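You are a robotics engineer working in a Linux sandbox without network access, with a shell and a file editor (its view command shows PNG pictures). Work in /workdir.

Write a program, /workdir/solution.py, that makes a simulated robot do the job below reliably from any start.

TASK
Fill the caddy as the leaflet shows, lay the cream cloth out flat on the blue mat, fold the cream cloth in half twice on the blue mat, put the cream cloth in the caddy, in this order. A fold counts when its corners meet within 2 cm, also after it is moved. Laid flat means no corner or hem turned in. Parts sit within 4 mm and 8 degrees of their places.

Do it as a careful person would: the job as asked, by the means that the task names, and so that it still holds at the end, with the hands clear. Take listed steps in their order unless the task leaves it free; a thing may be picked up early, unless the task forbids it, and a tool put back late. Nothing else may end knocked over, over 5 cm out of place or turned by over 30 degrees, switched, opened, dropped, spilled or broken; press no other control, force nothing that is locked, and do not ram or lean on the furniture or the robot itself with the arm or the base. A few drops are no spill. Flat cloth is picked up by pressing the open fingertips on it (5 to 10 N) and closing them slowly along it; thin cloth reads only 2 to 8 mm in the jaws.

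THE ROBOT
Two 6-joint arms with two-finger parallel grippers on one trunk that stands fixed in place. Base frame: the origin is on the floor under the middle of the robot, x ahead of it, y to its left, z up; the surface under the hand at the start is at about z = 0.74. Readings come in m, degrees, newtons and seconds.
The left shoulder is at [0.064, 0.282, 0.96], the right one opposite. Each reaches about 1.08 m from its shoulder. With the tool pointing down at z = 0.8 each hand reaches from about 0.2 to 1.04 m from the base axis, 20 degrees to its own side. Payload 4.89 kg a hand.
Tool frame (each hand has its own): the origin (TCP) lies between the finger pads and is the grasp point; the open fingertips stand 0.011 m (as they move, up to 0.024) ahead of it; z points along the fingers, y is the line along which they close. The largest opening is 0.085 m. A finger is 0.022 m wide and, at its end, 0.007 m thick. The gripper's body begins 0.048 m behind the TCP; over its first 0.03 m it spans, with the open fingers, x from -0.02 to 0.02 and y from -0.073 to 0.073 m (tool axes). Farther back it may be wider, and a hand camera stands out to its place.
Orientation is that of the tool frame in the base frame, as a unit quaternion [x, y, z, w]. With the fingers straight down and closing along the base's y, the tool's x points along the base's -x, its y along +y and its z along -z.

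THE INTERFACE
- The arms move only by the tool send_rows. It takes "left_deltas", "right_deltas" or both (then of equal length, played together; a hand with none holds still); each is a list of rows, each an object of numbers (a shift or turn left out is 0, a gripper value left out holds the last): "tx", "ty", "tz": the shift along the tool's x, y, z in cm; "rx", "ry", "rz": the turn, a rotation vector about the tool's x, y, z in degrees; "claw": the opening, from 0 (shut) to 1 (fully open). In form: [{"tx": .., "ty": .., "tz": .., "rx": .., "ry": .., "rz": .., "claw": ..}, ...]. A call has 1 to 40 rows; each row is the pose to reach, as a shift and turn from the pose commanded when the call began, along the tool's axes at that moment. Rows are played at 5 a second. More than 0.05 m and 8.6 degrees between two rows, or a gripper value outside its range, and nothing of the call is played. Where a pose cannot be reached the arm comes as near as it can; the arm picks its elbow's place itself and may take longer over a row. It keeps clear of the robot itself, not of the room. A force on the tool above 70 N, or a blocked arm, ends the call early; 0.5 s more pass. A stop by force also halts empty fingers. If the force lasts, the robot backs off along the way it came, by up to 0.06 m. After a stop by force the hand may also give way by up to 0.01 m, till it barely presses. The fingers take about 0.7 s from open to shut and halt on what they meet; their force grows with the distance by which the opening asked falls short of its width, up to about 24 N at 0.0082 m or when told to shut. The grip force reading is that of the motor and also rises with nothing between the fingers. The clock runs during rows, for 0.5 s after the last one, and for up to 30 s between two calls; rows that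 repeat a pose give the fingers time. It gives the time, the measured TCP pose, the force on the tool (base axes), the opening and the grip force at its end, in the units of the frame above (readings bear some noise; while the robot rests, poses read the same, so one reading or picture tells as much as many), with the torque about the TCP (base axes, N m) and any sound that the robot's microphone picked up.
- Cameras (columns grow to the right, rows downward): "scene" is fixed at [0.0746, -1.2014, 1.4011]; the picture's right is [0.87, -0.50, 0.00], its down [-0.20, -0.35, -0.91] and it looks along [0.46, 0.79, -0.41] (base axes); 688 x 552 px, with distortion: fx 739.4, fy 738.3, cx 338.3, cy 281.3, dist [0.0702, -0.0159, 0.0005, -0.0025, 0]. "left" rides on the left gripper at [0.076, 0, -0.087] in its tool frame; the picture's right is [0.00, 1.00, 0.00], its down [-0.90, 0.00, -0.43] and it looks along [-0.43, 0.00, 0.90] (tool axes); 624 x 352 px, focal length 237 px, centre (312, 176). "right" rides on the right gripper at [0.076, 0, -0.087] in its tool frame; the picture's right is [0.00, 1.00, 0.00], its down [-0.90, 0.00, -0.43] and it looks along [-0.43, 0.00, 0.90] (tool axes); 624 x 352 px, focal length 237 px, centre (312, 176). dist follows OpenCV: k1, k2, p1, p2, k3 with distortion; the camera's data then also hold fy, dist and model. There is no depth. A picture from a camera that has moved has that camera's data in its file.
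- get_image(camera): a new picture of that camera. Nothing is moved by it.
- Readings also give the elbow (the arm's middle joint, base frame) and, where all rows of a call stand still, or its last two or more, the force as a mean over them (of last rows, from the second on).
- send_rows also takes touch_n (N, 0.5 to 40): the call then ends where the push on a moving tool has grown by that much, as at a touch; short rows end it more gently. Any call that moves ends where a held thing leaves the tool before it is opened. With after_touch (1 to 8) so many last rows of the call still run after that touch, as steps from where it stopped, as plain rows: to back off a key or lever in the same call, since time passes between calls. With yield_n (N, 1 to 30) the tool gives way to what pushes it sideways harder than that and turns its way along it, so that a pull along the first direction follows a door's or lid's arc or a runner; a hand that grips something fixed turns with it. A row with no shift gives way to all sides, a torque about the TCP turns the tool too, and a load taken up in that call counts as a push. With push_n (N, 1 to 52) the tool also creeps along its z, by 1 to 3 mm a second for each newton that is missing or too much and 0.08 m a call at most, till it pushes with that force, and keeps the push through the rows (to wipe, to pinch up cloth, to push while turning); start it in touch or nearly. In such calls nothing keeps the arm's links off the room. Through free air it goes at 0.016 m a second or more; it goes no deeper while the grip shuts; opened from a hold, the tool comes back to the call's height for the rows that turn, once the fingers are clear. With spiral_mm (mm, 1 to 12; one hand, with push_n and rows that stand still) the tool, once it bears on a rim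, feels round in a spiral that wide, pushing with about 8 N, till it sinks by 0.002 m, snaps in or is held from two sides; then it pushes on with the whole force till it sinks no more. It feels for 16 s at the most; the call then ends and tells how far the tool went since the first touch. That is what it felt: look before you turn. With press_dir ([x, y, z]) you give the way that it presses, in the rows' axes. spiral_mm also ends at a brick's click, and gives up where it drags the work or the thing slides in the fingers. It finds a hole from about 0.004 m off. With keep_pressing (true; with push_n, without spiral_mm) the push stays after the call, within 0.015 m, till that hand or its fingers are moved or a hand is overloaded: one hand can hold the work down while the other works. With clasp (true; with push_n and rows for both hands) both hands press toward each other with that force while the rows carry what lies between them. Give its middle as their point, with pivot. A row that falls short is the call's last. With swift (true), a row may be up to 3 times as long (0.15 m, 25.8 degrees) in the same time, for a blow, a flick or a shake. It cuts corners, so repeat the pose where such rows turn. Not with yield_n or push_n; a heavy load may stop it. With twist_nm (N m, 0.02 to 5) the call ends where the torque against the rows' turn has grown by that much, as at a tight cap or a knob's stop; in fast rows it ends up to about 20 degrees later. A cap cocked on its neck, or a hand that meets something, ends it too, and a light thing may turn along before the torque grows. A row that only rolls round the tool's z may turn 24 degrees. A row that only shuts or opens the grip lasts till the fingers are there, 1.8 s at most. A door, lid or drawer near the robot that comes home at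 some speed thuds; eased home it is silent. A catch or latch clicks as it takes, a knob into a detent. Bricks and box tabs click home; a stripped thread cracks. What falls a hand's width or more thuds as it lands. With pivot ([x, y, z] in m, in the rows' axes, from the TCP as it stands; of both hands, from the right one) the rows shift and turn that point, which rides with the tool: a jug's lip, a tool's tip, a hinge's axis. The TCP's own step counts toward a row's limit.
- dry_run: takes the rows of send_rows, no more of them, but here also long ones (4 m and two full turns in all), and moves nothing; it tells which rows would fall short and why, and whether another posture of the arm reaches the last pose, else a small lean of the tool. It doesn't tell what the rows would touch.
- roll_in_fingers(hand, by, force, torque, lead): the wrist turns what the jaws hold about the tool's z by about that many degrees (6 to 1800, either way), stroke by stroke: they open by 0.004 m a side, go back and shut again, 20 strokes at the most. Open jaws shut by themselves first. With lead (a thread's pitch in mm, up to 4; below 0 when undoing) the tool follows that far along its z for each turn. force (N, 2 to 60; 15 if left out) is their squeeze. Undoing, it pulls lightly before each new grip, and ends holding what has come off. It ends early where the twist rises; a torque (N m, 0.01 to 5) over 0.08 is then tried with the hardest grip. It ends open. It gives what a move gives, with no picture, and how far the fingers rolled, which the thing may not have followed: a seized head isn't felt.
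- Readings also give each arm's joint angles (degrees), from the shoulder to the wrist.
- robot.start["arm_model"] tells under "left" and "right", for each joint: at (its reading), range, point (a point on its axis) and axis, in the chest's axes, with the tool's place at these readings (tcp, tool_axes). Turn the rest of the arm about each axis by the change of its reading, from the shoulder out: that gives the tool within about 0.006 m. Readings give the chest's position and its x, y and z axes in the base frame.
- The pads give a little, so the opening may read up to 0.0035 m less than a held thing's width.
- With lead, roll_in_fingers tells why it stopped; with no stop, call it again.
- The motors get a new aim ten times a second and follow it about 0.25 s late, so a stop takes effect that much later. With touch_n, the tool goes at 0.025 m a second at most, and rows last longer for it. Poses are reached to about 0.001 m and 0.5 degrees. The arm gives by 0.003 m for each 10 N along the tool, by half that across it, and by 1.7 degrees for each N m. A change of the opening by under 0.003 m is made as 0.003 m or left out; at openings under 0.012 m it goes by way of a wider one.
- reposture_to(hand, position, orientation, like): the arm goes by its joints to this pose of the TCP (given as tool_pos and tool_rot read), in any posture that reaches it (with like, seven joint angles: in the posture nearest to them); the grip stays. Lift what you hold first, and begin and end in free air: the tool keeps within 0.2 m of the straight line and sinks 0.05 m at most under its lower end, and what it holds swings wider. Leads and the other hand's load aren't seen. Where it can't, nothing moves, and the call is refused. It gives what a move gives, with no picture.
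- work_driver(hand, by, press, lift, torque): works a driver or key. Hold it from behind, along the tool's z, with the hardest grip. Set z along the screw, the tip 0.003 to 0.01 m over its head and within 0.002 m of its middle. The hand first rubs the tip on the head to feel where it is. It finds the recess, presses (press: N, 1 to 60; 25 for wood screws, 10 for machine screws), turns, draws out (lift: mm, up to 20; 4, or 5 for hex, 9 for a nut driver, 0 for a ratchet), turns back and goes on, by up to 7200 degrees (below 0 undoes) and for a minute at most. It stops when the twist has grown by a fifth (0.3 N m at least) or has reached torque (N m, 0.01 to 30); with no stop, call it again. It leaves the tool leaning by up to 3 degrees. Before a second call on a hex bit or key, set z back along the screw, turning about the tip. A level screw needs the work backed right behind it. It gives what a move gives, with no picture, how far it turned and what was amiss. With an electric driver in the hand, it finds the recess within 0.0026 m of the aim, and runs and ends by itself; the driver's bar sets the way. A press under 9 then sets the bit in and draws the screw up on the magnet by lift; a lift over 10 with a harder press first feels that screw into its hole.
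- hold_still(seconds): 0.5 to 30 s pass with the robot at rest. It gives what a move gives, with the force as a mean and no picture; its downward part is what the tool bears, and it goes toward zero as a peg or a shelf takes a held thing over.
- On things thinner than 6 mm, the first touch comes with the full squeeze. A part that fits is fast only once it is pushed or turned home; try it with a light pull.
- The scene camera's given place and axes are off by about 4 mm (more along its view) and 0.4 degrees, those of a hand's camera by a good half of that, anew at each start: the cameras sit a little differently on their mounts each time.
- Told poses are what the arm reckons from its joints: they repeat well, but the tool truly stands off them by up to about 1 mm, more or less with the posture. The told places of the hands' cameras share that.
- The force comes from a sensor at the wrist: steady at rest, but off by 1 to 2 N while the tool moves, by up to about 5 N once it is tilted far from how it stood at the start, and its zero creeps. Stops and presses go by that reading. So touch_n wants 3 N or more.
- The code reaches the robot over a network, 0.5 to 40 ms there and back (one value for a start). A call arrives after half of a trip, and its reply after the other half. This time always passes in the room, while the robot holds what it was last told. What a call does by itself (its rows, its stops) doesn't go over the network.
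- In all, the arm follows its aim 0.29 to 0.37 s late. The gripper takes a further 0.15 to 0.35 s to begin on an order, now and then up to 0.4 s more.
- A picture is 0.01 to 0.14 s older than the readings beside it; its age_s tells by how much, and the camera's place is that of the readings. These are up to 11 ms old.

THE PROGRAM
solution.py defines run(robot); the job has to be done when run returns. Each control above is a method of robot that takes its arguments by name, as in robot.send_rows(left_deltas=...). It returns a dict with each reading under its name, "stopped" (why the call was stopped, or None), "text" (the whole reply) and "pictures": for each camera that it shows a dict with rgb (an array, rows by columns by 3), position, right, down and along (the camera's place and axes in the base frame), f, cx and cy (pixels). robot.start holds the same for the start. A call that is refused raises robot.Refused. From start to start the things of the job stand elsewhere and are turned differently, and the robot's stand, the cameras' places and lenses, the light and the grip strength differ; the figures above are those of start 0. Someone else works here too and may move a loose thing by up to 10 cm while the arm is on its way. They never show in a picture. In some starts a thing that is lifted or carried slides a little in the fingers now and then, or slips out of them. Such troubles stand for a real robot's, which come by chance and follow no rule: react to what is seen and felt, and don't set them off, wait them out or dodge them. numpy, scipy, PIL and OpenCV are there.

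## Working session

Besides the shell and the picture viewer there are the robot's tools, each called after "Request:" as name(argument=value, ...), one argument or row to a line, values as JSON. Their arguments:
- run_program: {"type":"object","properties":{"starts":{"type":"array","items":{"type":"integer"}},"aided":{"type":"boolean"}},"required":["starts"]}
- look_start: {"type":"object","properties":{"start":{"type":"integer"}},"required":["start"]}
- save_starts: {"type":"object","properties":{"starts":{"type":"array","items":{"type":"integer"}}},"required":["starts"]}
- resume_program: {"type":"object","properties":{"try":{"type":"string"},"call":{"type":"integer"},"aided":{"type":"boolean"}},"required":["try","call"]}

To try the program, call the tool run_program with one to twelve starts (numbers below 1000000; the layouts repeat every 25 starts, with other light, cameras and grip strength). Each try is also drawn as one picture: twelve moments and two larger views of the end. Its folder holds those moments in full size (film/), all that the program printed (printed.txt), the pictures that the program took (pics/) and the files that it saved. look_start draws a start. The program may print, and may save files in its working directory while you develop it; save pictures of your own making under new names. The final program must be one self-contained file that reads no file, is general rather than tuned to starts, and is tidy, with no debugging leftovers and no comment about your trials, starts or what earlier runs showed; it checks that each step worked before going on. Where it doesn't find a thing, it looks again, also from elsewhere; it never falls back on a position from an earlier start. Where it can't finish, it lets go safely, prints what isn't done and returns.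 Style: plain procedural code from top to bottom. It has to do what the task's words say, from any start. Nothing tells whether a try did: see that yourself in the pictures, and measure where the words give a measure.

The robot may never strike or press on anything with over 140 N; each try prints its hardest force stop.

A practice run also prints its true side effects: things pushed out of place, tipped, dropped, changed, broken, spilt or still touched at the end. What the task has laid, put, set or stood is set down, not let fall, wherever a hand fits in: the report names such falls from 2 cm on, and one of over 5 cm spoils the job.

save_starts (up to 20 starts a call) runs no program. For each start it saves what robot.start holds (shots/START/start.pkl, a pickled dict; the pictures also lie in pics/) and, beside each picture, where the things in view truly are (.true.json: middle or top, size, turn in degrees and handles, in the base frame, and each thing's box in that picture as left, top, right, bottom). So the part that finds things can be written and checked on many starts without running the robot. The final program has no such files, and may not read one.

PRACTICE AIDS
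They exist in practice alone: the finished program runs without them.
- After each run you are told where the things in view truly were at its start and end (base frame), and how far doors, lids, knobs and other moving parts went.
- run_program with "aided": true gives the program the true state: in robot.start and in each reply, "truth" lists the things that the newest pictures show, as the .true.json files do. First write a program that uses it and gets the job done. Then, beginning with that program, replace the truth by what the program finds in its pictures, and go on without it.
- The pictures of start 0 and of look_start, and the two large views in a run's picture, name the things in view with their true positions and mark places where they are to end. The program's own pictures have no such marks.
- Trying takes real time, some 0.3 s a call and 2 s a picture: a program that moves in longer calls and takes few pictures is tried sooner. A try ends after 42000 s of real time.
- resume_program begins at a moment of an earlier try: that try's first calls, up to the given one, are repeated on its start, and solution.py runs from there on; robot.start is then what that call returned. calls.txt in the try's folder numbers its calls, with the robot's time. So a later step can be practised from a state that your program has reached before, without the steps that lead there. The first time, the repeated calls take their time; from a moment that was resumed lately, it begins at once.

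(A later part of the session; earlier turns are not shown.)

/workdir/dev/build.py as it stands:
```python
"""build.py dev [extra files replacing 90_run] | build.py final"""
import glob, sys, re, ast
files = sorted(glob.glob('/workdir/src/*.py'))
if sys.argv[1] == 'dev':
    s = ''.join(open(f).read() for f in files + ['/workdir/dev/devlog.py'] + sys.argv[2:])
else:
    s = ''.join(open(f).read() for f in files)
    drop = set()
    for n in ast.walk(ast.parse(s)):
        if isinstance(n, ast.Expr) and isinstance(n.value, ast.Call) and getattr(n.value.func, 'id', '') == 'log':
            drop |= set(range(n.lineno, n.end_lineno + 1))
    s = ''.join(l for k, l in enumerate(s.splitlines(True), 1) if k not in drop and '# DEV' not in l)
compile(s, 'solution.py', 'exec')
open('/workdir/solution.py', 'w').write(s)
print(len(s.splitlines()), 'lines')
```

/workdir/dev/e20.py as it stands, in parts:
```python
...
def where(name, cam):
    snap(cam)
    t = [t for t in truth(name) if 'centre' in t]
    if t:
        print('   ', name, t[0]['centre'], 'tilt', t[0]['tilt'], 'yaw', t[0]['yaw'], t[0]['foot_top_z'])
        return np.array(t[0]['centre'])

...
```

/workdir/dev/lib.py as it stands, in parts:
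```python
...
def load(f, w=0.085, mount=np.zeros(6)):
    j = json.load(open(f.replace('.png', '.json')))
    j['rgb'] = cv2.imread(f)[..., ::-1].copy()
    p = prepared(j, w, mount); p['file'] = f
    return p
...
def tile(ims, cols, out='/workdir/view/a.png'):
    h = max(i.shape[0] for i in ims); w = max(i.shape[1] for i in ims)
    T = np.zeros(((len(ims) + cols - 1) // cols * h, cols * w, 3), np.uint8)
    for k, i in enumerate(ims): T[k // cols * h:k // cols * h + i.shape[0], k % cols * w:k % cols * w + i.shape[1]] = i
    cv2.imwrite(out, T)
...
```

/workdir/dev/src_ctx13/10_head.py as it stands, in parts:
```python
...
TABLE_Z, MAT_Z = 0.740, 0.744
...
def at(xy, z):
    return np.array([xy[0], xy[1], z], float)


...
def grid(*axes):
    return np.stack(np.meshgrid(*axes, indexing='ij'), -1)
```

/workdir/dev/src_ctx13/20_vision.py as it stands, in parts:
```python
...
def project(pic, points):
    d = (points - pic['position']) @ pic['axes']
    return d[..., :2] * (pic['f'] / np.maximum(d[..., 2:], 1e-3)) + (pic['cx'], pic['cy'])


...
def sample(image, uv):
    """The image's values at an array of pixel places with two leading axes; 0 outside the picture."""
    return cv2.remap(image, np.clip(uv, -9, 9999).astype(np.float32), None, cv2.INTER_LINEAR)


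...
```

```bash
cd /workdir && cat src/30_findparts.py dev/devlog.py dev/sum.py
```

```text
# ---------------------------------------------------------------- finding the parts

RINGS = {part.name: [np.vstack([circle((0, 0, z / 1000), r / 1000) for z, r in piece]) for piece in part.pieces]
         for part in PARTS}


def on_mat(points, margin=0.0):
    return (np.abs(np.asarray(points)[..., :2] - S['mat'][:2]) < MAT_HALF + margin).all(-1)


def floor_at(xy):
    """The height of whatever a thing at this place would rest on."""
    place, rot = S['caddy']
    if (np.abs(rot.inv().apply(at(xy, place[2]) - place)[:2]) < CADDY_HALF).all():
        return place[2] + FLOOR_Z
    return MAT_Z if on_mat(xy) else TABLE_Z


def part_hulls(pic, part, place, rot):
    """The outline of each piece: its points on the part and their pixel places."""
    hulls = []
    for ring in RINGS[part.name]:
        uv = project(pic, place + rot.apply(ring)).astype(np.float32)
        order = cv2.convexHull(uv, returnPoints=False)[:, 0]
        hulls.append((ring[order], uv[order]))
    return hulls


def part_outline(part):
    def outline(pic, place, rot):
        hulls = part_hulls(pic, part, place, rot)
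        from_above = rot.inv().apply(pic['position'] - place)[2] > part.height
        segments = []
        for points, uv in hulls:
            others = [] if from_above and uv is hulls[-1][1] else [other for _, other in hulls if other is not uv]
            for k in range(len(uv)):
                count = int(min(np.linalg.norm(uv[k] - uv[k - 1]) / 3, 60)) + 1
                run, pixels = (np.linspace(line[k - 1], line[k], count + 1) for line in (points, uv))
                segments += [segment for segment, (u, v) in zip(segments_of(run), segments_of(pixels).mean(1))
                             if all(cv2.pointPolygonTest(other, (float(u), float(v)), True) < -0.5 for other in others)]
        return np.array(segments)
    return outline


def part_evidence(pic, part):
    """Above 0 where a pixel has the part's colours, below 0 where it shows the table, mat or cloth."""
    maps = dict(pic['maps'])
    rows, columns = pic['clear'].shape
    floor = back_project(pic, grid(np.arange(rows), np.arange(columns))[..., ::-1], MAT_Z)
    beside_mat = ~on_mat(floor, 0.005)
    maps['blue'], maps['mat'] = maps['blue'] + maps['mat'] * beside_mat, maps['mat'] * ~beside_mat
    place, rot = S['caddy']
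    maps['white'] = maps['white'] * (np.abs((floor - place) @ rot.as_matrix())[..., :2] > CADDY_HALF + 0.02).any(-1)
    weights = dict(table=-1, mat=-1, cloth=-0.6, white=-0.5)
    weights.update(zip(part.colours, (1, 0.8)))
    return np.pad(sum(weight * maps[name] for name, weight in weights.items()) * pic['clear'], 200)


def best_shift(pic, part, evidence, place, rot, reach):
    """The shift in pixels at which the part's shape covers the most evidence, that amount, and the shape's area."""
    hulls = [uv for _, uv in part_hulls(pic, part, place, rot)]
    low, high = np.floor(np.vstack(hulls).min(0)).astype(int), np.ceil(np.vstack(hulls).max(0)).astype(int) + 1
    if (low - reach < -200).any() or (high + reach + 200 > evidence.shape[::-1]).any():
        return np.zeros(2), 0.0, 1.0
    shape = np.zeros((high - low)[::-1], np.float32)
    for uv in hulls:
        cv2.fillConvexPoly(shape, np.int32((uv - low) * 16), 1, shift=4)
    (left, top), (right, bottom) = low + 200 - reach, high + 200 + reach
    _, score, _, spot = cv2.minMaxLoc(cv2.matchTemplate(evidence[top:bottom, left:right], shape, cv2.TM_CCORR))
    return np.array(spot) - reach, score, shape.sum()


def resting(part, middle, rot):
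    """The place of the part's foot when it rests, turned by rot, with its middle over a point."""
    lowest = min(rot.apply(ring)[:, 2].min() for ring in RINGS[part.name])
    return at(middle[:2] - rot.apply(UP * part.height / 2)[:2], floor_at(middle) - lowest)


def middle_of(part, place, rot):
    return place + rot.apply(UP * part.height / 2)


def colour_spots(pic, part):
    """The places at which the picture shows patches of a part's main colour, the largest first."""
    own = cv2.morphologyEx(np.uint8(pic['maps'][part.colours[0]] * pic['clear'] > 0.5), cv2.MORPH_OPEN, np.ones((3, 3)))
    _, _, stats, centres = cv2.connectedComponentsWithStats(own)
    return [back_project(pic, centres[k], TABLE_Z + part.height / 3)
            for k in 1 + np.argsort(-stats[1:, 4]) if stats[k, 4] > 20]


def right_way_round(pic, part, place, rot):
    """Whether a lying part's ends have the hues they should: its top is the redder one, but for the brush's."""
    heights = part.height * np.array([np.linspace(0.08, 0.2, 5), np.linspace(0.8, 0.92, 5)])
    uv = project(pic, place + heights[..., None] * rot.apply(UP))
    foot, top = np.median(sample(np.float32(pic['tint'][..., 0]), uv), 1)
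    return part is ROLL or (top > foot) != (part is BRUSH)


def find_part(pic, part, near=None, span=0.15, fallen=False):
    """The place of the part's foot and its rotation, or None. With fallen, it may also lie."""
    evidence = part_evidence(pic, part)
    spots = [p for p in colour_spots(pic, part)
             if (np.linalg.norm((p - near)[:2]) < span if near is not None else on_table(p))]
    postures = [[Rot.identity()]]
    if fallen and part is not STOPPER:
        postures.append([turn('z', yaw) * turn('y', 90) for yaw in range(0, 360, 15)])
    fits = []
    for rots in postures:
        guesses = []
        for spot, rot in product(spots[:3], rots):
            middle = spot
            for reach in (30, 8, 3):
                place = resting(part, middle, rot)
                shift, score, area = best_shift(pic, part, evidence, place, rot, reach)
                middle = middle_of(part, place, rot)
                middle = back_project(pic, project(pic, middle) + shift, middle[2])
            place = resting(part, middle, rot)
            if score / area > 0.3 and from_leaflet(middle[None]) > 0 and (
                    stands(rot) or right_way_round(pic, part, place, rot)):
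                guesses.append((score, place, rot))
        if guesses:
            score, place, rot = max(guesses, key=itemgetter(0))
            place, rot, _, share = fit_edges([pic], part_outline(part), place, rot, (0.003, 0.003, 0.0003, 0.3, 0.3, 8),
                                             pivot=middle_of(part, place, rot), reach=3)
            log('   fit', part.name, score, share, rot.apply(UP))
            if share > 0.3:
                fits.append((score * share * (1.0 if stands(rot) else 0.9), place, rot))
    return max(fits, key=itemgetter(0))[1:] if fits else None


def stands(rot):
    return rot.apply(UP)[2] > 0.7


def under_cloth(pic, place):
    """Whether the cloth lies on the head of the stopper at this place."""
    head = np.array([circle(place + UP * STOPPER.height, radius) for radius in (0.012, 0.017, 0.021)])
    return (sample(pic['maps']['cloth'], project(pic, head)) > 0.5).mean() > 0.02


def on_table(p):
    return -0.24 < p[0] - S['mat'][0] < 0.47 and -0.8 < p[1] - S['mat'][1] < 0.72


def find_held(pic, part, tool, place, rot):
    """Where a held part really is, given the tool's pose and where the part should be; None if it isn't seen.

    Between the pads it can have slid along the tool's x and z, and tipped about its y."""
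    tcp, axes = tool
    pic = dict(pic, clear=np.ones_like(pic['clear']))
    in_shade = project(pic, tcp + axes.apply((-0.5 * part.radius, 0, -0.028)))[1]
    pic['clear'][int(in_shade if part.height - part.grip > 0.028 else -28):] = 0
    outline = part_outline(part)
    kept = fit_edges([pic], outline, place, rot, (0.0005, 0.0005, 0.0002, 0.3, 0.2, 0), pivot=tcp, frame=axes, reach=2)
    segments = outline(pic, *kept[:2])
    foot = kept[0] + segments[segments[..., 2].max(1) < 0.004] @ kept[1].as_matrix().T
    log('   foot', edge_scores(pic, foot, np.zeros((1, 3)))[0] if len(foot) else 0, kept[3])
    if kept[3] > 0.2 and (len(foot) < 5 or edge_scores(pic, foot, np.zeros((1, 3)))[0] > 0.3):
        return kept[:2]
    segments = place + outline(pic, place, rot) @ rot.as_matrix().T
    shifts = grid(np.arange(-0.008, 0.0081, 0.001), [0], np.arange(-0.006, 0.03, 0.001)).reshape(-1, 3)
    best = (-np.inf,)
    for tip in np.arange(-24, 25, 1.5):
        twist = Rot.from_rotvec(axes.apply((0, tip, 0)), degrees=True)
        scores = edge_scores(pic, tcp + (segments - tcp) @ twist.as_matrix().T, axes.apply(shifts))
        scores -= 0.06 * np.tanh(np.abs(shifts) @ (200, 0, 60) + abs(tip) / 10)
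        k = np.argmax(scores)
        if scores[k] > best[0]:
            best = scores[k], tcp + twist.apply(place - tcp) + axes.apply(shifts[k]), twist * rot
    place, rot, _, share = fit_edges([pic], outline, *best[1:], (0.001, 0.0005, 0.001, 0.7, 1, 0),
                                     pivot=tcp, frame=axes, reach=3)
    log('   SLID in hand', best[0], share)
    return (place, rot) if share > 0.3 else None


def without(pic, part, place, rot):
    """The picture with a part's shape counted as hidden."""
    clear = pic['clear'].copy()
    for _, uv in part_hulls(pic, part, place, rot):
        cv2.fillConvexPoly(clear, np.int32(uv), 0)
        cv2.polylines(clear, [np.int32(uv)], True, 0, 7)
    return dict(pic, clear=clear)


def seat_of(part):
    place, rot = S['caddy']
    return place + rot.apply(part.seat)


def is_seated(pic, part):
    shift, score, area = best_shift(pic, part, part_evidence(pic, part), seat_of(part), Rot.identity(), 0)
    log('seated?', part.name, score / area)
    return score / area > 0.15


import os, time
np.set_printoptions(precision=4, suppress=True, linewidth=200)
_NAMES = {'starch bottle': 'blue starch bottle', 'stain stick': 'yellow stain stick', 'clothes brush': 'round clothes brush', 'lint roll': 'green lint roll', 'stopper': 'orange stopper'}
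def log(*a):
    t = S['now']['time'] if 'now' in S else 0
    line = f'{t:6.1f} ' + ' '.join(f'{x:.4g}' if isinstance(x, float) else str(x) for x in a)
    if 'robot' in S:
        with open('log.txt', 'a') as f: f.write(line + '\n')
    elif S.get('verbose'): print(line)
def truth_of(part, place, rot):
    name = _NAMES[part.name] if part else 'caddy'
    T = [t for t in S.get('truth') or [] if t['name'] == name and 'centre' in t]
    if not T: return ''
    c = middle_of(part, place, rot) if part else place + UP * 0.032
    return f"| err {np.round((c - T[0]['centre']) * 1000, 1)} tilt {T[0]['tilt']}"
def true_cloth():
    T = [t for t in S.get('truth') or S['now'].get('truth') or [] if t['name'] == 'cream cloth']
    return T[0] if T else None
def variant():
    return int(os.getcwd().split('start')[-1]) // 25
def dump(hand, reply):
    import pickle, inspect
    S['truth'] = reply.get('truth')
    S['n'] = S.get('n', 0) + 1
    d = {k: v for k, v in S.items() if k not in ('robot', 'now', 'held')}
    d['now'] = {k: v for k, v in S['now'].items() if k not in ('pictures', 'arm_model')}
    if 'held' in S: d['held'] = (S['held'][0], S['held'][1].name, *S['held'][2:])
    who = [f.function for f in inspect.stack()[2:5] if f.function != 'look_from'][0]
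    pickle.dump((hand, dict(reply['pictures'][hand]), d), open(f"d{S['n']:03d}_{who}.pkl", 'wb'))
def restore(robot, f):
    import pickle, glob
    d = pickle.load(open(sorted(glob.glob('/workdir/runs/' + f))[-1], 'rb'))[2]
    S.clear(); S.update(d); S.update(robot=robot, now=robot.start)
    if 'held' in S: S['held'] = (S['held'][0], {p.name: p for p in PARTS}[S['held'][1]], *S['held'][2:])
def cloth_truth():
    T = [t for t in (S['now'].get('truth') or []) if t['name'] == 'cream cloth']
    T = T or [t for t in (S.get('truth') or []) if t['name'] == 'cream cloth']
    return T[0] if T else None
def cloth_report(seen=None):
    t = cloth_truth()
    if t is None: return ''
    C = np.array(t['own_corners'])[[1, 2, 3, 0]]
    s = f"true {np.round((C - S['mat']) * 1000).astype(int).tolist()} open {t['lies_open']} top {t['top_z']}"
    D = np.linalg.norm(C[:, None] - C[None], axis=-1) * 1000
    if D.max() < 120:
        return f"at {np.round((C.mean(0) - S['mat']) * 1000).astype(int).tolist()} {np.round((C - C.mean(0)) * 1000).astype(int).tolist()} top {t['top_z']} SPREAD {D.max():.0f}"
    elif D[1, 2] < 100: s += f" B-T near {np.round((C[3] - C[0]) * 1000)} far {np.round((C[2] - C[1])[:2] * 1000)}"
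    elif D[0, 1] < 150: s += f" PAIRS {np.round((C[0] - C[1])[:2] * 1000)} {np.round((C[3] - C[2])[:2] * 1000)}"
    else: s += f" sides {D[0,1]:.0f} {D[1,2]:.0f} {D[2,3]:.0f} {D[3,0]:.0f}"
    if seen is not None: s += f" seen-true {np.round((seen - C[:, :2]) * 1000).astype(int).tolist()}"
    return s
def quick_start(robot):
    """skips the parts: mat, caddy from the truth, cameras calibrated on the mat"""
    S.clear()
    S.update(robot=robot, now=robot.start, mount={hand: np.zeros(6) for hand in HANDS}, parts={}, filled=0)
    S['mat'] = np.array([t for t in robot.start['truth'] if t['name'] == 'blue mat'][0]['top'])
    S['caddy'] = at(S['mat'][:2] + (-0.015, -0.37), TABLE_Z), Rot.identity()
    for hand, side in HANDS.items():
        calibrate(hand, mat_outline, S['mat'], Rot.identity(), (0.0003, 0.0003, 0, 0, 0, 0),
              [((0, 0.05 * side, 0.24), down(0, -20)), ((0, 0.02 * side, 0.19), down(-90 * side, -10)), ((0, 0.02 * side, 0.19), down(-45 * side, 5))])
    locate_edge()
def spread_true():
    C = np.array(cloth_truth()['own_corners'])
    return np.linalg.norm(C[:, None] - C[None], axis=-1).max()
import sys,glob,re
r=sys.argv[1]
for d in sorted(glob.glob(f'/workdir/runs/{r}_start*'), key=lambda d:int(d.split('start')[-1])):
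    out=[]
    for l in open(d+'/log.txt'):
        if 'STEP' in l: out.append('|'+l.split()[-1][:6])
        elif 'TROUBLE' in l: out.append('!'+l.split('TROUBLE')[1].split('[')[0].strip()[:40])
        elif 'GAVE' in l: out.append('GAVEUP')
        elif 'SETTLED' in l: out.append('~')
        elif 'SPREAD' in l: out.append(l.split()[1][:2]+re.search(r'SPREAD (\d+)',l).group(1))
        elif ' cloth ' in l and 'sides' in l: out.append('/'.join(re.search(r'sides (\d+) (\d+) (\d+) (\d+)',l).groups())+' t'+re.search(r'top 0.(\d+)',l).group(1)[1:])
        elif ' cloth ' in l and 'B-T' in l: out.append(re.sub(r'[ .]+',' ',l.split('B-T')[1].split('seen')[0].replace('near','').replace('far','')).strip().replace('[ ','[').replace(' ]',']'))
    print(d.split('start')[-1]+':',' '.join(out))
```

```bash
cd /workdir && python3 dev/build.py final
```

```text
1494 lines
```

Request:
run_program(
  starts=[200,201,202,203,204,205,206,207,208,209,210,211],
)

```text
start 200: the program ran to its end; ended at 515 s after 263 calls; force stops 0; side effects: none; picture: runs/090_start200/film.png
truly, at the start (base frame, m): blue starch bottle middle [0.763, 0.145, 0.803], turned -95.0 degrees; yellow stain stick middle [0.696, 0.334, 0.787], turned -57.0 degrees; round clothes brush middle [0.938, 0.296, 0.793], turned -40.0 degrees; green lint roll middle [0.872, 0.211, 0.79], turned 38.0 degrees; orange stopper middle [0.758, 0.224, 0.752], turned -1.0 degrees; cream cloth middle [0.574, 0.237, 0.74], its own corners [[0.449, 0.427, 0.741], [0.446, 0.09, 0.697], [0.691, 0.053, 0.745], [0.725, 0.392, 0.741]], 99% lying open; blue mat top [0.675, -0.105, 0.744], turned -90.0 degrees; caddy top [0.623, -0.475, 0.744], turned -90.0 degrees; caddy middle [0.66, -0.475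, 0.772], turned -90.0 degrees
truly, at the end (base frame, m): blue starch bottle middle [0.768, -0.381, 0.808], turned -15.0 degrees; yellow stain stick middle [0.767, -0.441, 0.791], turned -12.0 degrees; round clothes brush middle [0.768, -0.502, 0.798], turned 6.0 degrees; green lint roll middle [0.771, -0.566, 0.795], turned 91.0 degrees; orange stopper middle [0.771, -0.566, 0.843], turned 51.0 degrees; cream cloth middle [0.632, -0.473, 0.753], its own corners [[0.69, -0.564, 0.746], [0.691, -0.557, 0.748], [0.696, -0.55, 0.746], [0.679, -0.562, 0.748]], 22% lying open; blue mat top [0.675, -0.105, 0.744], turned -90.0 degrees; caddy top [0.623, -0.475, 0.744], turned -90.0 degrees; caddy middle [0.66, -0.475, 0.772], turned -90.0 degrees
Trying again: stopped in row 15 (right hand): the held thing left the tool; the commanded pose is now the measured one
Trying again: stopped in row 6 (right hand): the held thing left the tool; the commanded pose is now the measured one
Trying again: stopped in row 10 (right hand): the held thing left the tool; the commanded pose is now the measured one
Done.

start 201: the program ran to its end; ended at 479 s after 244 calls; force stops 0; side effects: none; picture: runs/090_start201/film.png
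truly, at the start (base frame, m): blue starch bottle middle [0.764, 0.367, 0.803], turned 92.0 degrees; yellow stain stick middle [0.902, 0.242, 0.786], turned 147.0 degrees; round clothes brush middle [0.96, 0.225, 0.793], turned -110.0 degrees; green lint roll middle [0.907, 0.462, 0.79], turned 139.0 degrees; orange stopper middle [0.849, 0.361, 0.752], turned -87.0 degrees; cream cloth middle [0.571, 0.369, 0.739], its own corners [[0.441, 0.545, 0.711], [0.441, 0.204, 0.714], [0.708, 0.199, 0.746], [0.704, 0.54, 0.741]], 99% lying open; blue mat top [0.675, -0.005, 0.744], turned -90.0 degrees; caddy top [0.623, -0.375, 0.744], turned -90.0 degrees
truly, at the end (base frame, m): blue starch bottle middle [0.767, -0.282, 0.808], turned 135.0 degrees; yellow stain stick middle [0.768, -0.34, 0.791], turned -171.0 degrees; round clothes brush middle [0.768, -0.402, 0.798], turned -62.0 degrees; green lint roll middle [0.771, -0.466, 0.795], turned -171.0 degrees; orange stopper middle [0.77, -0.466, 0.843], turned -43.0 degrees; cream cloth middle [0.63, -0.366, 0.749], its own corners [[0.69, -0.459, 0.746], [0.688, -0.45, 0.748], [0.696, -0.445, 0.746], [0.692, -0.444, 0.747]], 26% lying open; blue mat top [0.675, -0.005, 0.744], turned -90.0 degrees; caddy top [0.623, -0.375, 0.744], turned -90.0 degrees; caddy middle [0.66, -0.375, 0.772], turned -90.0 degrees
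Done.

start 202: the program ran to its end; ended at 541 s after 282 calls; force stops 0; side effects: none; picture: runs/090_start202/film.png
truly, at the start (base frame, m): blue starch bottle middle [0.777, 0.313, 0.803], turned -34.0 degrees; yellow stain stick middle [0.881, 0.375, 0.786], turned 103.0 degrees; round clothes brush middle [0.865, 0.235, 0.793], turned -140.0 degrees; green lint roll middle [1.036, 0.256, 0.79], turned 7.0 degrees; orange stopper middle [0.704, 0.453, 0.752], turned 163.0 degrees; cream cloth middle [0.638, 0.274, 0.752], its own corners [[0.55, 0.393, 0.743], [0.557, 0.166, 0.741], [0.689, 0.156, 0.741], [0.715, 0.388, 0.741]], 41% lying open; blue mat top [0.725, -0.055, 0.744], turned -90.0 degrees; caddy top [0.673, -0.425, 0.744], turned -90.0 degrees
truly, at the end (base frame, m): blue starch bottle middle [0.818, -0.331, 0.808], turned 11.0 degrees; yellow stain stick middle [0.818, -0.39, 0.791], turned 148.0 degrees; round clothes brush middle [0.818, -0.452, 0.798], turned -95.0 degrees; green lint roll middle [0.821, -0.516, 0.795], turned 54.0 degrees; orange stopper middle [0.82, -0.516, 0.843], turned -151.0 degrees; cream cloth middle [0.683, -0.411, 0.748], its own corners [[0.743, -0.501, 0.746], [0.741, -0.491, 0.748], [0.749, -0.49, 0.746], [0.742, -0.499, 0.746]], 27% lying open; blue mat top [0.725, -0.055, 0.744], turned -90.0 degrees; caddy top [0.673, -0.425, 0.744], turned -90.0 degrees; caddy middle [0.71, -0.425, 0.772], turned -90.0 degrees
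Trying again: there is no room for the hands at the cloth
Trying again: there is no room for the hands at the cloth
Trying again: there is no room for the hands at the cloth
Trying again: there is no room for the hands at the cloth
Trying again: there is no room for the hands at the cloth
Trying again: there is no room for the hands at the cloth
Trying again: there is no room for the hands at the cloth
Trying again: there is no room for the hands at the cloth
Done.

start 203: the program ran to its end; ended at 512 s after 274 calls; force stops 0; side effects: none; picture: runs/090_start203/film.png
truly, at the start (base frame, m): blue starch bottle middle [0.954, 0.144, 0.803], turned -94.0 degrees; yellow stain stick middle [0.859, 0.247, 0.786], turned 133.0 degrees; round clothes brush middle [0.648, 0.442, 0.793], turned -176.0 degrees; green lint roll middle [0.838, 0.319, 0.79], turned -29.0 degrees; orange stopper middle [0.938, 0.276, 0.752], turned 30.0 degrees; cream cloth middle [0.638, 0.274, 0.752], its own corners [[0.55, 0.393, 0.743], [0.557, 0.166, 0.741], [0.689, 0.156, 0.741], [0.715, 0.388, 0.741]], 41% lying open; blue mat top [0.725, -0.055, 0.744], turned -90.0 degrees; caddy top [0.673, -0.425, 0.744], turned -90.0 degrees; caddy middle [0.71, -0.425, 0.772], turned -90.0 degrees
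truly, at the end (base frame, m): blue starch bottle middle [0.818, -0.331, 0.808], turned -50.0 degrees; yellow stain stick middle [0.818, -0.39, 0.791], turned 178.0 degrees; round clothes brush middle [0.818, -0.452, 0.798], turned -131.0 degrees; green lint roll middle [0.822, -0.516, 0.795], turned 18.0 degrees; orange stopper middle [0.822, -0.516, 0.843], turned 76.0 degrees; cream cloth middle [0.682, -0.415, 0.749], its own corners [[0.742, -0.503, 0.747], [0.739, -0.497, 0.748], [0.748, -0.497, 0.746], [0.738, -0.502, 0.746]], 28% lying open; blue mat top [0.725, -0.055, 0.744], turned -90.0 degrees; caddy top [0.673, -0.425, 0.744], turned -90.0 degrees; caddy middle [0.71, -0.425, 0.772], turned -90.0 degrees
Trying again: there is no room for the hands at the cloth
Trying again: there is no room for the hands at the cloth
Trying again: there is no room for the hands at the cloth
Trying again: there is no room for the hands at the cloth
Trying again: there is no room for the hands at the cloth
Trying again: there is no room for the hands at the cloth
Done.

start 204: the program ran to its end; ended at 515 s after 259 calls; force stops 0; side effects: none; picture: runs/090_start204/film.png
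truly, at the start (base frame, m): blue starch bottle middle [0.716, 0.271, 0.803], turned 68.0 degrees; yellow stain stick middle [0.926, 0.381, 0.786], turned 6.0 degrees; round clothes brush middle [0.797, 0.227, 0.793], turned 91.0 degrees; green lint roll middle [0.858, 0.298, 0.79], turned -24.0 degrees; orange stopper middle [0.736, 0.377, 0.752], turned -155.0 degrees; cream cloth middle [0.567, 0.287, 0.739], its own corners [[0.445, 0.455, 0.701], [0.443, 0.12, 0.715], [0.709, 0.124, 0.745], [0.696, 0.457, 0.741]], 94% lying open; blue mat top [0.675, -0.055, 0.744], turned -90.0 degrees; caddy top [0.623, -0.425, 0.744], turned -90.0 degrees
truly, at the end (base frame, m): blue starch bottle middle [0.768, -0.331, 0.808], turned 113.0 degrees; yellow stain stick middle [0.768, -0.39, 0.791], turned 44.0 degrees; round clothes brush middle [0.768, -0.451, 0.798], turned 136.0 degrees; green lint roll middle [0.771, -0.516, 0.795], turned 18.0 degrees; orange stopper middle [0.771, -0.516, 0.843], turned -113.0 degrees; cream cloth middle [0.629, -0.42, 0.751], its own corners [[0.696, -0.507, 0.747], [0.695, -0.498, 0.749], [0.698, -0.5, 0.746], [0.687, -0.504, 0.746]], 25% lying open; blue mat top [0.675, -0.055, 0.744], turned -90.0 degrees; caddy top [0.623, -0.425, 0.744], turned -90.0 degrees; caddy middle [0.66, -0.425, 0.772], turned -90.0 degrees
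Trying again: the stopper is not in the fingers
Done.

start 205: the program ran to its end; ended at 472 s after 236 calls; force stops 0; side effects: none; picture: runs/090_start205/film.png
truly, at the start (base frame, m): blue starch bottle middle [0.745, 0.168, 0.803], turned 101.0 degrees; yellow stain stick middle [0.758, 0.246, 0.786], turned 139.0 degrees; round clothes brush middle [0.694, 0.237, 0.793], turned -69.0 degrees; green lint roll middle [0.801, 0.325, 0.79], turned 36.0 degrees; orange stopper middle [0.671, 0.323, 0.752], turned -93.0 degrees; cream cloth middle [0.519, 0.226, 0.739], its own corners [[0.395, 0.396, 0.7], [0.393, 0.056, 0.717], [0.662, 0.062, 0.745], [0.645, 0.403, 0.741]], 96% lying open; blue mat top [0.625, -0.105, 0.744], turned -90.0 degrees; caddy top [0.573, -0.475, 0.744], turned -90.0 degrees; caddy middle [0.61, -0.475, 0.772], turned -90.0 degrees; leaflet middle [0.961, -0.025, 0.873], turned -99.0 degrees
truly, at the end (base frame, m): blue starch bottle middle [0.718, -0.381, 0.808], turned 146.0 degrees; yellow stain stick middle [0.717, -0.44, 0.791], turned -176.0 degrees; round clothes brush middle [0.717, -0.502, 0.798], turned -24.0 degrees; green lint roll middle [0.721, -0.566, 0.795], turned 90.0 degrees; orange stopper middle [0.72, -0.565, 0.843], turned -47.0 degrees; cream cloth middle [0.58, -0.469, 0.748], its own corners [[0.648, -0.552, 0.748], [0.648, -0.544, 0.749], [0.651, -0.544, 0.746], [0.645, -0.549, 0.747]], 27% lying open; blue mat top [0.625, -0.105, 0.744], turned -90.0 degrees; caddy top [0.573, -0.475, 0.744], turned -90.0 degrees; caddy middle [0.61, -0.475, 0.772], turned -90.0 degrees
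Done.

start 206: the program ran to its end; ended at 530 s after 271 calls; force stops 0; side effects: none; picture: runs/090_start206/film.png
truly, at the start (base frame, m): blue starch bottle middle [1.03, 0.228, 0.803], turned 91.0 degrees; yellow stain stick middle [0.815, 0.379, 0.786], turned 153.0 degrees; round clothes brush middle [0.958, 0.242, 0.793], turned 84.0 degrees; green lint roll middle [0.954, 0.357, 0.79], turned 74.0 degrees; orange stopper middle [0.817, 0.234, 0.752], turned -113.0 degrees; cream cloth middle [0.666, 0.322, 0.739], its own corners [[0.543, 0.481, 0.688], [0.544, 0.143, 0.73], [0.819, 0.182, 0.742], [0.781, 0.501, 0.741]], 93% lying open; blue mat top [0.775, -0.055, 0.744], turned -90.0 degrees; caddy top [0.723, -0.425, 0.744], turned -90.0 degrees
truly, at the end (base frame, m): blue starch bottle middle [0.868, -0.331, 0.808], turned 136.0 degrees; yellow stain stick middle [0.869, -0.391, 0.791], turned -161.0 degrees; round clothes brush middle [0.869, -0.452, 0.798], turned 129.0 degrees; green lint roll middle [0.871, -0.516, 0.795], turned 126.0 degrees; orange stopper middle [0.871, -0.517, 0.843], turned -65.0 degrees; cream cloth middle [0.731, -0.415, 0.749], its own corners [[0.791, -0.507, 0.746], [0.789, -0.502, 0.747], [0.799, -0.489, 0.747], [0.794, -0.495, 0.747]], 27% lying open; blue mat top [0.775, -0.055, 0.744], turned -90.0 degrees; caddy top [0.723, -0.425, 0.744], turned -90.0 degrees; caddy middle [0.76, -0.425, 0.772], turned -90.0 degrees
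Trying again: the cloth lay on the stopper
Trying again: stopped in row 6 (right hand): the held thing left the tool; the commanded pose is now the measured one
Done.

start 207: the program ran to its end; ended at 468 s after 236 calls; force stops 0; side effects: none; picture: runs/090_start207/film.png
truly, at the start (base frame, m): blue starch bottle middle [0.774, 0.258, 0.803], turned -73.0 degrees; yellow stain stick middle [0.764, 0.402, 0.786], turned -116.0 degrees; round clothes brush middle [0.853, 0.402, 0.793], turned 63.0 degrees; green lint roll middle [0.734, 0.169, 0.79], turned -22.0 degrees; orange stopper middle [0.87, 0.218, 0.752], turned -172.0 degrees; cream cloth middle [0.564, 0.284, 0.738], its own corners [[0.443, 0.468, 0.712], [0.446, 0.127, 0.695], [0.69, 0.106, 0.741], [0.705, 0.447, 0.741]], 95% lying open; blue mat top [0.675, -0.105, 0.744], turned -90.0 degrees; caddy top [0.623, -0.475, 0.744], turned -90.0 degrees; caddy middle [0.66, -0.475, 0.772], turned -90.0 degrees; leaflet middle [1.021, -0.072, 0.873], turned -91.0 degrees
truly, at the end (base frame, m): blue starch bottle middle [0.768, -0.381, 0.808], turned -28.0 degrees; yellow stain stick middle [0.768, -0.44, 0.791], turned -71.0 degrees; round clothes brush middle [0.769, -0.502, 0.798], turned 107.0 degrees; green lint roll middle [0.771, -0.566, 0.795], turned 18.0 degrees; orange stopper middle [0.771, -0.566, 0.843], turned -129.0 degrees; cream cloth middle [0.629, -0.471, 0.749], its own corners [[0.699, -0.551, 0.747], [0.702, -0.542, 0.748], [0.701, -0.542, 0.746], [0.695, -0.548, 0.746]], 27% lying open; blue mat top [0.675, -0.105, 0.744], turned -90.0 degrees; caddy top [0.623, -0.475, 0.744], turned -90.0 degrees; caddy middle [0.66, -0.475, 0.772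], turned -90.0 degrees
Done.

start 208: the program ran to its end; ended at 502 s after 263 calls; force stops 0; side effects: none; picture: runs/090_start208/film.png
truly, at the start (base frame, m): blue starch bottle middle [0.69, 0.08, 0.803], turned 168.0 degrees; yellow stain stick middle [0.706, 0.294, 0.786], turned 30.0 degrees; round clothes brush middle [0.642, 0.35, 0.794], turned -88.0 degrees; green lint roll middle [0.854, 0.265, 0.79], turned 151.0 degrees; orange stopper middle [0.759, 0.211, 0.752], turned -45.0 degrees; cream cloth middle [0.52, 0.176, 0.739], its own corners [[0.393, 0.337, 0.694], [0.394, -0.002, 0.732], [0.672, 0.019, 0.745], [0.637, 0.354, 0.74]], 98% lying open; blue mat top [0.625, -0.155, 0.744], turned -90.0 degrees; caddy top [0.573, -0.525, 0.744], turned -90.0 degrees; leaflet middle [0.953, -0.189, 0.873], turned -94.0 degrees
truly, at the end (base frame, m): blue starch bottle middle [0.718, -0.432, 0.808], turned -147.0 degrees; yellow stain stick middle [0.718, -0.49, 0.791], turned 76.0 degrees; round clothes brush middle [0.718, -0.552, 0.798], turned -44.0 degrees; green lint roll middle [0.721, -0.616, 0.795], turned -162.0 degrees; orange stopper middle [0.721, -0.616, 0.843], turned 9.0 degrees; cream cloth middle [0.581, -0.52, 0.751], its own corners [[0.646, -0.605, 0.747], [0.645, -0.594, 0.749], [0.652, -0.599, 0.746], [0.646, -0.602, 0.746]], 24% lying open; blue mat top [0.625, -0.155, 0.744], turned -90.0 degrees; caddy top [0.573, -0.525, 0.744], turned -90.0 degrees; caddy middle [0.61, -0.525, 0.772], turned -90.0 degrees
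Trying again: stopped in row 10 (right hand): the held thing left the tool; the commanded pose is now the measured one
Done.

start 209: the program ran to its end; ended at 453 s after 236 calls; force stops 0; side effects: none; picture: runs/090_start209/film.png
truly, at the start (base frame, m): blue starch bottle middle [0.924, 0.105, 0.803], turned -161.0 degrees; yellow stain stick middle [0.784, 0.079, 0.786], turned 73.0 degrees; round clothes brush middle [0.828, 0.219, 0.793], turned -81.0 degrees; green lint roll middle [0.817, 0.144, 0.79], turned 40.0 degrees; orange stopper middle [0.915, 0.241, 0.752], turned -5.0 degrees; cream cloth middle [0.639, 0.214, 0.74], its own corners [[0.511, 0.404, 0.741], [0.489, 0.065, 0.719], [0.758, 0.03, 0.745], [0.791, 0.369, 0.741]], 100% lying open; blue mat top [0.725, -0.155, 0.744], turned -90.0 degrees; caddy top [0.673, -0.525, 0.744], turned -90.0 degrees; caddy middle [0.71, -0.525, 0.772], turned -90.0 degrees
truly, at the end (base frame, m): blue starch bottle middle [0.818, -0.431, 0.808], turned -116.0 degrees; yellow stain stick middle [0.817, -0.49, 0.791], turned 117.0 degrees; round clothes brush middle [0.818, -0.552, 0.798], turned -36.0 degrees; green lint roll middle [0.821, -0.616, 0.795], turned 90.0 degrees; orange stopper middle [0.82, -0.617, 0.843], turned 41.0 degrees; cream cloth middle [0.678, -0.517, 0.752], its own corners [[0.742, -0.606, 0.747], [0.741, -0.597, 0.749], [0.745, -0.6, 0.746], [0.736, -0.602, 0.746]], 24% lying open; blue mat top [0.725, -0.155, 0.744], turned -90.0 degrees; caddy top [0.673, -0.525, 0.744], turned -90.0 degrees; caddy middle [0.71, -0.525, 0.772], turned -90.0 degrees
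Done.

start 210: the program ran to its end; ended at 542 s after 279 calls; force stops 0; side effects: none; picture: runs/090_start210/film.png
truly, at the start (base frame, m): blue starch bottle middle [0.935, 0.313, 0.803], turned -83.0 degrees; yellow stain stick middle [0.968, 0.056, 0.786], turned -118.0 degrees; round clothes brush middle [0.963, 0.159, 0.793], turned -173.0 degrees; green lint roll middle [0.853, 0.287, 0.79], turned 57.0 degrees; orange stopper middle [0.831, 0.208, 0.752], turned -70.0 degrees; cream cloth middle [0.591, 0.257, 0.741], its own corners [[0.437, 0.417, 0.719], [0.464, 0.078, 0.741], [0.745, 0.101, 0.746], [0.709, 0.44, 0.741]], 100% lying open; blue mat top [0.675, -0.105, 0.744], turned -90.0 degrees; caddy top [0.623, -0.475, 0.744], turned -90.0 degrees
truly, at the end (base frame, m): blue starch bottle middle [0.768, -0.382, 0.808], turned -43.0 degrees; yellow stain stick middle [0.768, -0.44, 0.791], turned -73.0 degrees; round clothes brush middle [0.768, -0.502, 0.798], turned -129.0 degrees; green lint roll middle [0.771, -0.566, 0.795], turned 90.0 degrees; orange stopper middle [0.771, -0.567, 0.843], turned -25.0 degrees; cream cloth middle [0.629, -0.465, 0.75], its own corners [[0.69, -0.554, 0.747], [0.687, -0.548, 0.749], [0.694, -0.543, 0.746], [0.683, -0.548, 0.746]], 26% lying open; blue mat top [0.675, -0.105, 0.744], turned -90.0 degrees; caddy top [0.623, -0.475, 0.744], turned -90.0 degrees; caddy middle [0.66, -0.475, 0.772], turned -90.0 degrees; leaflet middle [1.0, -0.237, 0.873], turned -109.0 degrees
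Trying again: stopped in row 25 (left hand): the held thing left the tool; the commanded pose is now the measured one
Trying again: stopped in row 9 (right hand): the held thing left the tool; the commanded pose is now the measured one
Done.

start 211: the program ran to its end; ended at 453 s after 238 calls; force stops 0; side effects: none; picture: runs/090_start211/film.png
truly, at the start (base frame, m): blue starch bottle middle [0.768, 0.124, 0.803], turned 41.0 degrees; yellow stain stick middle [0.832, 0.078, 0.786], turned 136.0 degrees; round clothes brush middle [0.819, 0.288, 0.793], turned -156.0 degrees; green lint roll middle [0.745, 0.288, 0.79], turned -86.0 degrees; orange stopper middle [0.68, 0.193, 0.752], turned -84.0 degrees; cream cloth middle [0.526, 0.208, 0.74], its own corners [[0.397, 0.397, 0.737], [0.397, 0.06, 0.699], [0.646, 0.027, 0.745], [0.677, 0.364, 0.741]], 100% lying open; blue mat top [0.625, -0.155, 0.744], turned -90.0 degrees; caddy top [0.573, -0.525, 0.744], turned -90.0 degrees; leaflet middle [0.983, -0.261, 0.873], turned -85.0 degrees; caddy middle [0.61, -0.525, 0.772], turned -90.0 degrees
truly, at the end (base frame, m): blue starch bottle middle [0.718, -0.431, 0.808], turned 87.0 degrees; yellow stain stick middle [0.719, -0.49, 0.791], turned -174.0 degrees; round clothes brush middle [0.719, -0.552, 0.798], turned -111.0 degrees; green lint roll middle [0.721, -0.616, 0.795], turned -41.0 degrees; orange stopper middle [0.721, -0.616, 0.843], turned -40.0 degrees; cream cloth middle [0.582, -0.513, 0.748], its own corners [[0.642, -0.605, 0.746], [0.641, -0.595, 0.749], [0.651, -0.584, 0.749], [0.645, -0.592, 0.748]], 27% lying open; blue mat top [0.625, -0.155, 0.744], turned -90.0 degrees; caddy top [0.573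, -0.525, 0.744], turned -90.0 degrees; caddy middle [0.61, -0.525, 0.772], turned -90.0 degrees
Done.
```

```bash
cd /workdir && cp solution.py dev/final_090.py; ls runs/090_start202 runs/090_start202/film; ls runs/090_start202/pics | wc -l; tail -75 runs/090_start202/calls.txt | cut -c1-150
```

```text
runs/090_start202:
calls.txt
film
film.png
pics
printed.txt
solution.py

runs/090_start202/film:
00_0s.png
01_23s.png
02_45s.png
03_72s.png
04_101s.png
05_134s.png
06_179s.png
07_227s.png
08_287s.png
09_357s.png
10_447s.png
11_541s.png
168
208 386.0 s get_image
209 386.1 s get_image
210 390.2 s send_rows
211 390.2 s get_image
212 394.3 s send_rows
213 394.3 s get_image
214 394.4 s get_image
215 398.5 s send_rows
216 398.5 s get_image
217 402.6 s send_rows
218 402.6 s get_image
219 402.7 s get_image
220 406.8 s send_rows
221 406.8 s get_image
222 410.8 s send_rows
223 410.8 s get_image
224 410.9 s get_image
225 415.0 s send_rows
226 415.0 s get_image
227 419.1 s send_rows
228 419.1 s get_image
229 419.2 s get_image
230 423.3 s send_rows
231 423.3 s get_image
232 427.4 s send_rows
233 427.4 s get_image
234 427.5 s get_image
235 430.8 s send_rows
236 432.3 s send_rows
237 433.4 s send_rows
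238 434.3 s send_rows
239 436.4 s send_rows
240 437.7 s send_rows
241 440.8 s send_rows
242 442.1 s send_rows
243 443.9 s send_rows
244 446.6 s send_rows
245 451.1 s send_rows
246 452.9 s send_rows
247 454.5 s send_rows
248 459.4 s send_rows
249 459.5 s get_image
250 459.6 s get_image
251 462.4 s send_rows
252 463.9 s send_rows
253 467.3 s send_rows
254 468.4 s send_rows
255 469.7 s send_rows
256 473.4 s send_rows
257 478.1 s send_rows
258 481.8 s send_rows
259 481.8 s get_image
260 484.0 s send_rows
261 486.7 s send_rows
262 490.8 s send_rows
263 490.8 s get_image
264 490.9 s get_image
265 495.0 s send_rows
266 495.0 s get_image
267 499.5 s send_rows
268 501.0 s send_rows
269 503.7 s send_rows
270 505.4 s send_rows
271 509.9 s send_rows
272 509.9 s get_image
273 516.5 s send_rows
274 518.0 s send_rows
275 521.1 s send_rows
276 522.4 s send_rows
277 526.1 s send_rows
278 532.6 s send_rows
279 535.3 s send_rows
280 539.0 s send_rows
281 539.0 s get_image
282 540.8 s send_rows
```

View /workdir/runs/090_start202/film.png

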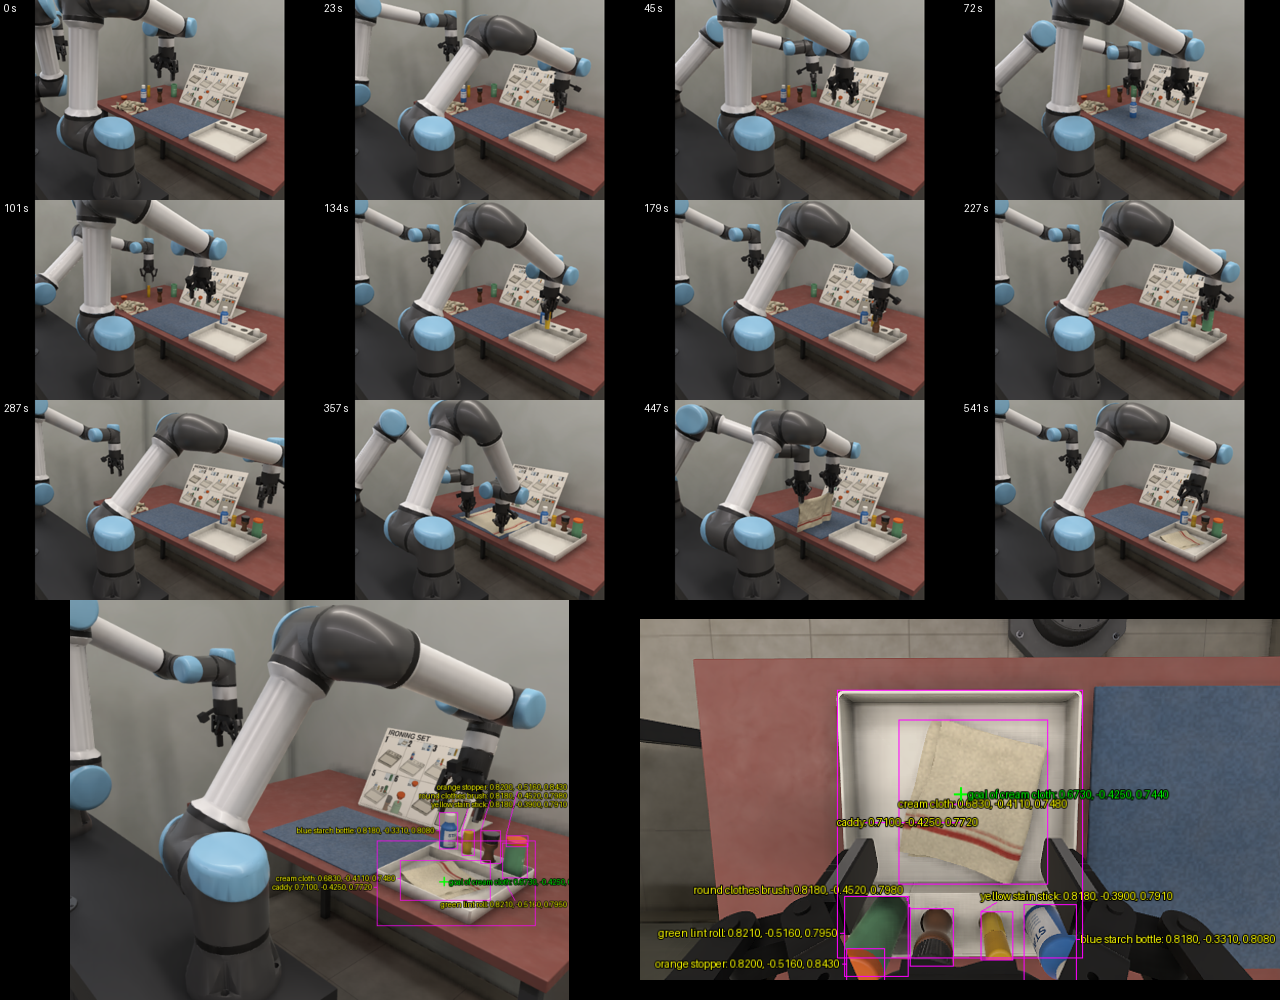

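```bash
cd /workdir && ls runs/090_start202/pics | tail -60 | tr '\n' ' '; cat dev/t51.py dev/lib.py; grep -n "" runs/090_start202/calls.txt | sed -n 170,210p | cut -c1-60 | tr '\n' ';'
```

```text
236_right.json 236_right.png 238_left.json 238_left.png 241_left.json 241_left.png 242_right.json 242_right.png 244_left.json 244_left.png 246_left.json 246_left.png 247_right.json 247_right.png 249_left.json 249_left.png 251_left.json 251_left.png 252_right.json 252_right.png 255_left.json 255_left.png 257_left.json 257_left.png 258_right.json 258_right.png 260_left.json 260_left.png 262_left.json 262_left.png 263_right.json 263_right.png 265_left.json 265_left.png 267_left.json 267_left.png 268_right.json 268_right.png 271_left.json 271_left.png 273_left.json 273_left.png 274_right.json 274_right.png 290_left.json 290_left.png 291_right.json 291_right.png 301_right.json 301_right.png 305_left.json 305_left.png 306_right.json 306_right.png 308_right.json 308_right.png 315_right.json 315_right.png 325_right.json 325_right.png # t51.py cols scale run/start k0 k1 ...: top-down mosaics of see_cloth pairs
exec(open('/workdir/dev/lib.py').read())
ims=[]; sc=float(sys.argv[2])
for arg in sys.argv[3:]:
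    d,sel=arg.split(':')
    fs=sorted(glob.glob(f'/workdir/runs/{d}/d*see_cloth.pkl'))
    for k in map(int,sel.split(',')):
        if 2*k+1>=len(fs): continue
        ps=[undump(f)[1] for f in fs[2*k:2*k+2]]
        c=S['mat'][:2]+((0,0.3) if k==0 else (0,0))
        pts=at(c,MAT_Z)+grid(np.arange(0.2,-0.24,-0.001/sc),np.arange(0.22,-0.22,-0.001/sc),[0.001])[:,:,0]
        im=[sample(p['rgb'],project(p,pts)) for p in ps]
        dist=[np.linalg.norm(pts-p['position'],axis=-1)+(sample(p['clear'],project(p,pts))<.99) for p in ps]
        im=np.where((dist[0]<dist[1])[...,None],im[0],im[1])
        top=np.percentile(im,97); im=np.clip(im/top,0,1.1)**2*225
        ims.append(np.uint8(np.clip(im[...,::-1],0,255)).copy()); cv2.putText(ims[-1],f'{d[:3]} {d[9:]} #{k}',(5,15),0,.5,(0,255,0))
tile(ims,int(sys.argv[1]))
import glob, json, sys, re, os
for _f in sorted(glob.glob('/workdir/src/[0-8]*.py')) + ['/workdir/dev/devlog.py']:
    exec(compile(open(_f).read(), _f, 'exec'))
np.set_printoptions(precision=4, suppress=True, linewidth=170)
def load(f, w=0.085, mount=np.zeros(6)):
    j = json.load(open(f.replace('.png', '.json')))
    j['rgb'] = cv2.imread(f)[..., ::-1].copy()
    p = prepared(j, w, mount); p['file'] = f
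    return p
def draw(p, outline, place, rot, im=None, k=2, col=(0, 255, 0)):
    if im is None:
        im = cv2.resize((p['rgb'][..., ::-1] * (0.6 + 0.4 * p['clear'][..., None])).astype(np.uint8), None, fx=k, fy=k, interpolation=cv2.INTER_CUBIC)
    if outline is not None:
        for u in project(p, place + outline(p, place, rot).mean(1) @ rot.as_matrix().T):
            u = np.round((u + 0.5) * k - 0.5).astype(int)
            if 0 <= u[0] < im.shape[1] and 0 <= u[1] < im.shape[0]: im[u[1], u[0]] = col
    return im
def tile(ims, cols, out='/workdir/view/a.png'):
    h = max(i.shape[0] for i in ims); w = max(i.shape[1] for i in ims)
    T = np.zeros(((len(ims) + cols - 1) // cols * h, cols * w, 3), np.uint8)
    for k, i in enumerate(ims): T[k // cols * h:k // cols * h + i.shape[0], k % cols * w:k % cols * w + i.shape[1]] = i
    cv2.imwrite(out, T)
import pickle
PN = {p.name: p for p in PARTS}
def undump(f):
    hand, raw, d = pickle.load(open(f, 'rb'))
    S.clear(); S.update(d); S['verbose'] = VERBOSE[0]
    if 'held' in S: S['held'] = (S['held'][0], PN[S['held'][1]], *S['held'][2:])
    return hand, prepared(raw, width(hand), S['mount'][hand])
VERBOSE = [False]
170:170 316.1 s send_rows;171:171 317.2 s send_rows;172:172 318.1 s send_rows;173:173 320.1 s send_rows;174:174 321.4 s send_rows;175:175 324.5 s send_rows;176:176 325.8 s send_rows;177:177 327.7 s send_rows;178:178 332.6 s send_rows;179:179 336.5 s send_rows;180:180 338.0 s send_rows;181:181 340.7 s send_rows;182:182 345.0 s send_rows;183:183 345.0 s get_image;184:184 345.1 s get_image;185:185 347.3 s send_rows;186:186 348.4 s send_rows;187:187 349.3 s send_rows;188:188 351.4 s send_rows;189:189 352.7 s send_rows;190:190 356.6 s send_rows;191:191 357.5 s send_rows;192:192 361.2 s send_rows;193:193 361.2 s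 get_image;194:194 361.3 s get_image;195:195 365.4 s send_rows;196:196 365.4 s get_image;197:197 369.4 s send_rows;198:198 369.5 s get_image;199:199 369.6 s get_image;200:200 373.7 s send_rows;201:201 373.7 s get_image;202:202 377.7 s send_rows;203:203 377.8 s get_image;204:204 377.8 s get_image;205:205 381.9 s send_rows;206:206 382.0 s get_image;207:207 386.0 s send_rows;208:208 386.0 s get_image;209:209 386.1 s get_image;210:210 390.2 s send_rows;
```

```bash
cd /workdir && cat > dev/t60.py <<'E'
# t60.py cols scale run_start:left,right ...  mosaics from saved pictures (no mount correction)
exec(open('/workdir/dev/lib.py').read())
ims=[]; sc=float(sys.argv[2])
for arg in sys.argv[3:]:
    d,sel=arg.split(':')
    fs=sorted(glob.glob(f'/workdir/runs/{d}/pics/*_left.png'))
    pairs=[(f,re.sub(r'(\d+)_left',lambda m:f'{int(m.group(1))+1:03d}_right',f)) for f in fs]
    pairs=[p for p in pairs if os.path.exists(p[1]) and int(os.path.basename(p[0])[:3])>150]
    for k in map(int,sel.split(',')):
        if k>=len(pairs): continue
        ps=[load(f) for f in pairs[k]]
        c=(ps[0]['position']+ps[1]['position'])[:2]/2
        pts=at(c,MAT_Z)+grid(np.arange(0.2,-0.24,-0.001/sc),np.arange(0.22,-0.22,-0.001/sc),[0.001])[:,:,0]
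        im=[sample(p['rgb'],project(p,pts)) for p in ps]
        dist=[np.linalg.norm(pts-p['position'],axis=-1)+(sample(p['clear'],project(p,pts))<.99) for p in ps]
        im=np.where((dist[0]<dist[1])[...,None],im[0],im[1])
        top=np.percentile(im,97); im=np.clip(im/top,0,1.1)**2*225
        ims.append(np.uint8(np.clip(im[...,::-1],0,255)).copy()); cv2.putText(ims[-1],f'{d[:3]} {d[9:]} #{k} {os.path.basename(pairs[k][0])[:3]}',(5,15),0,.5,(0,255,0))
tile(ims,int(sys.argv[1]))
E
python3 dev/t60.py 3 1.1 090_start202:2,3,4 090_start203:2,3,4
```

```text
(no output)
```

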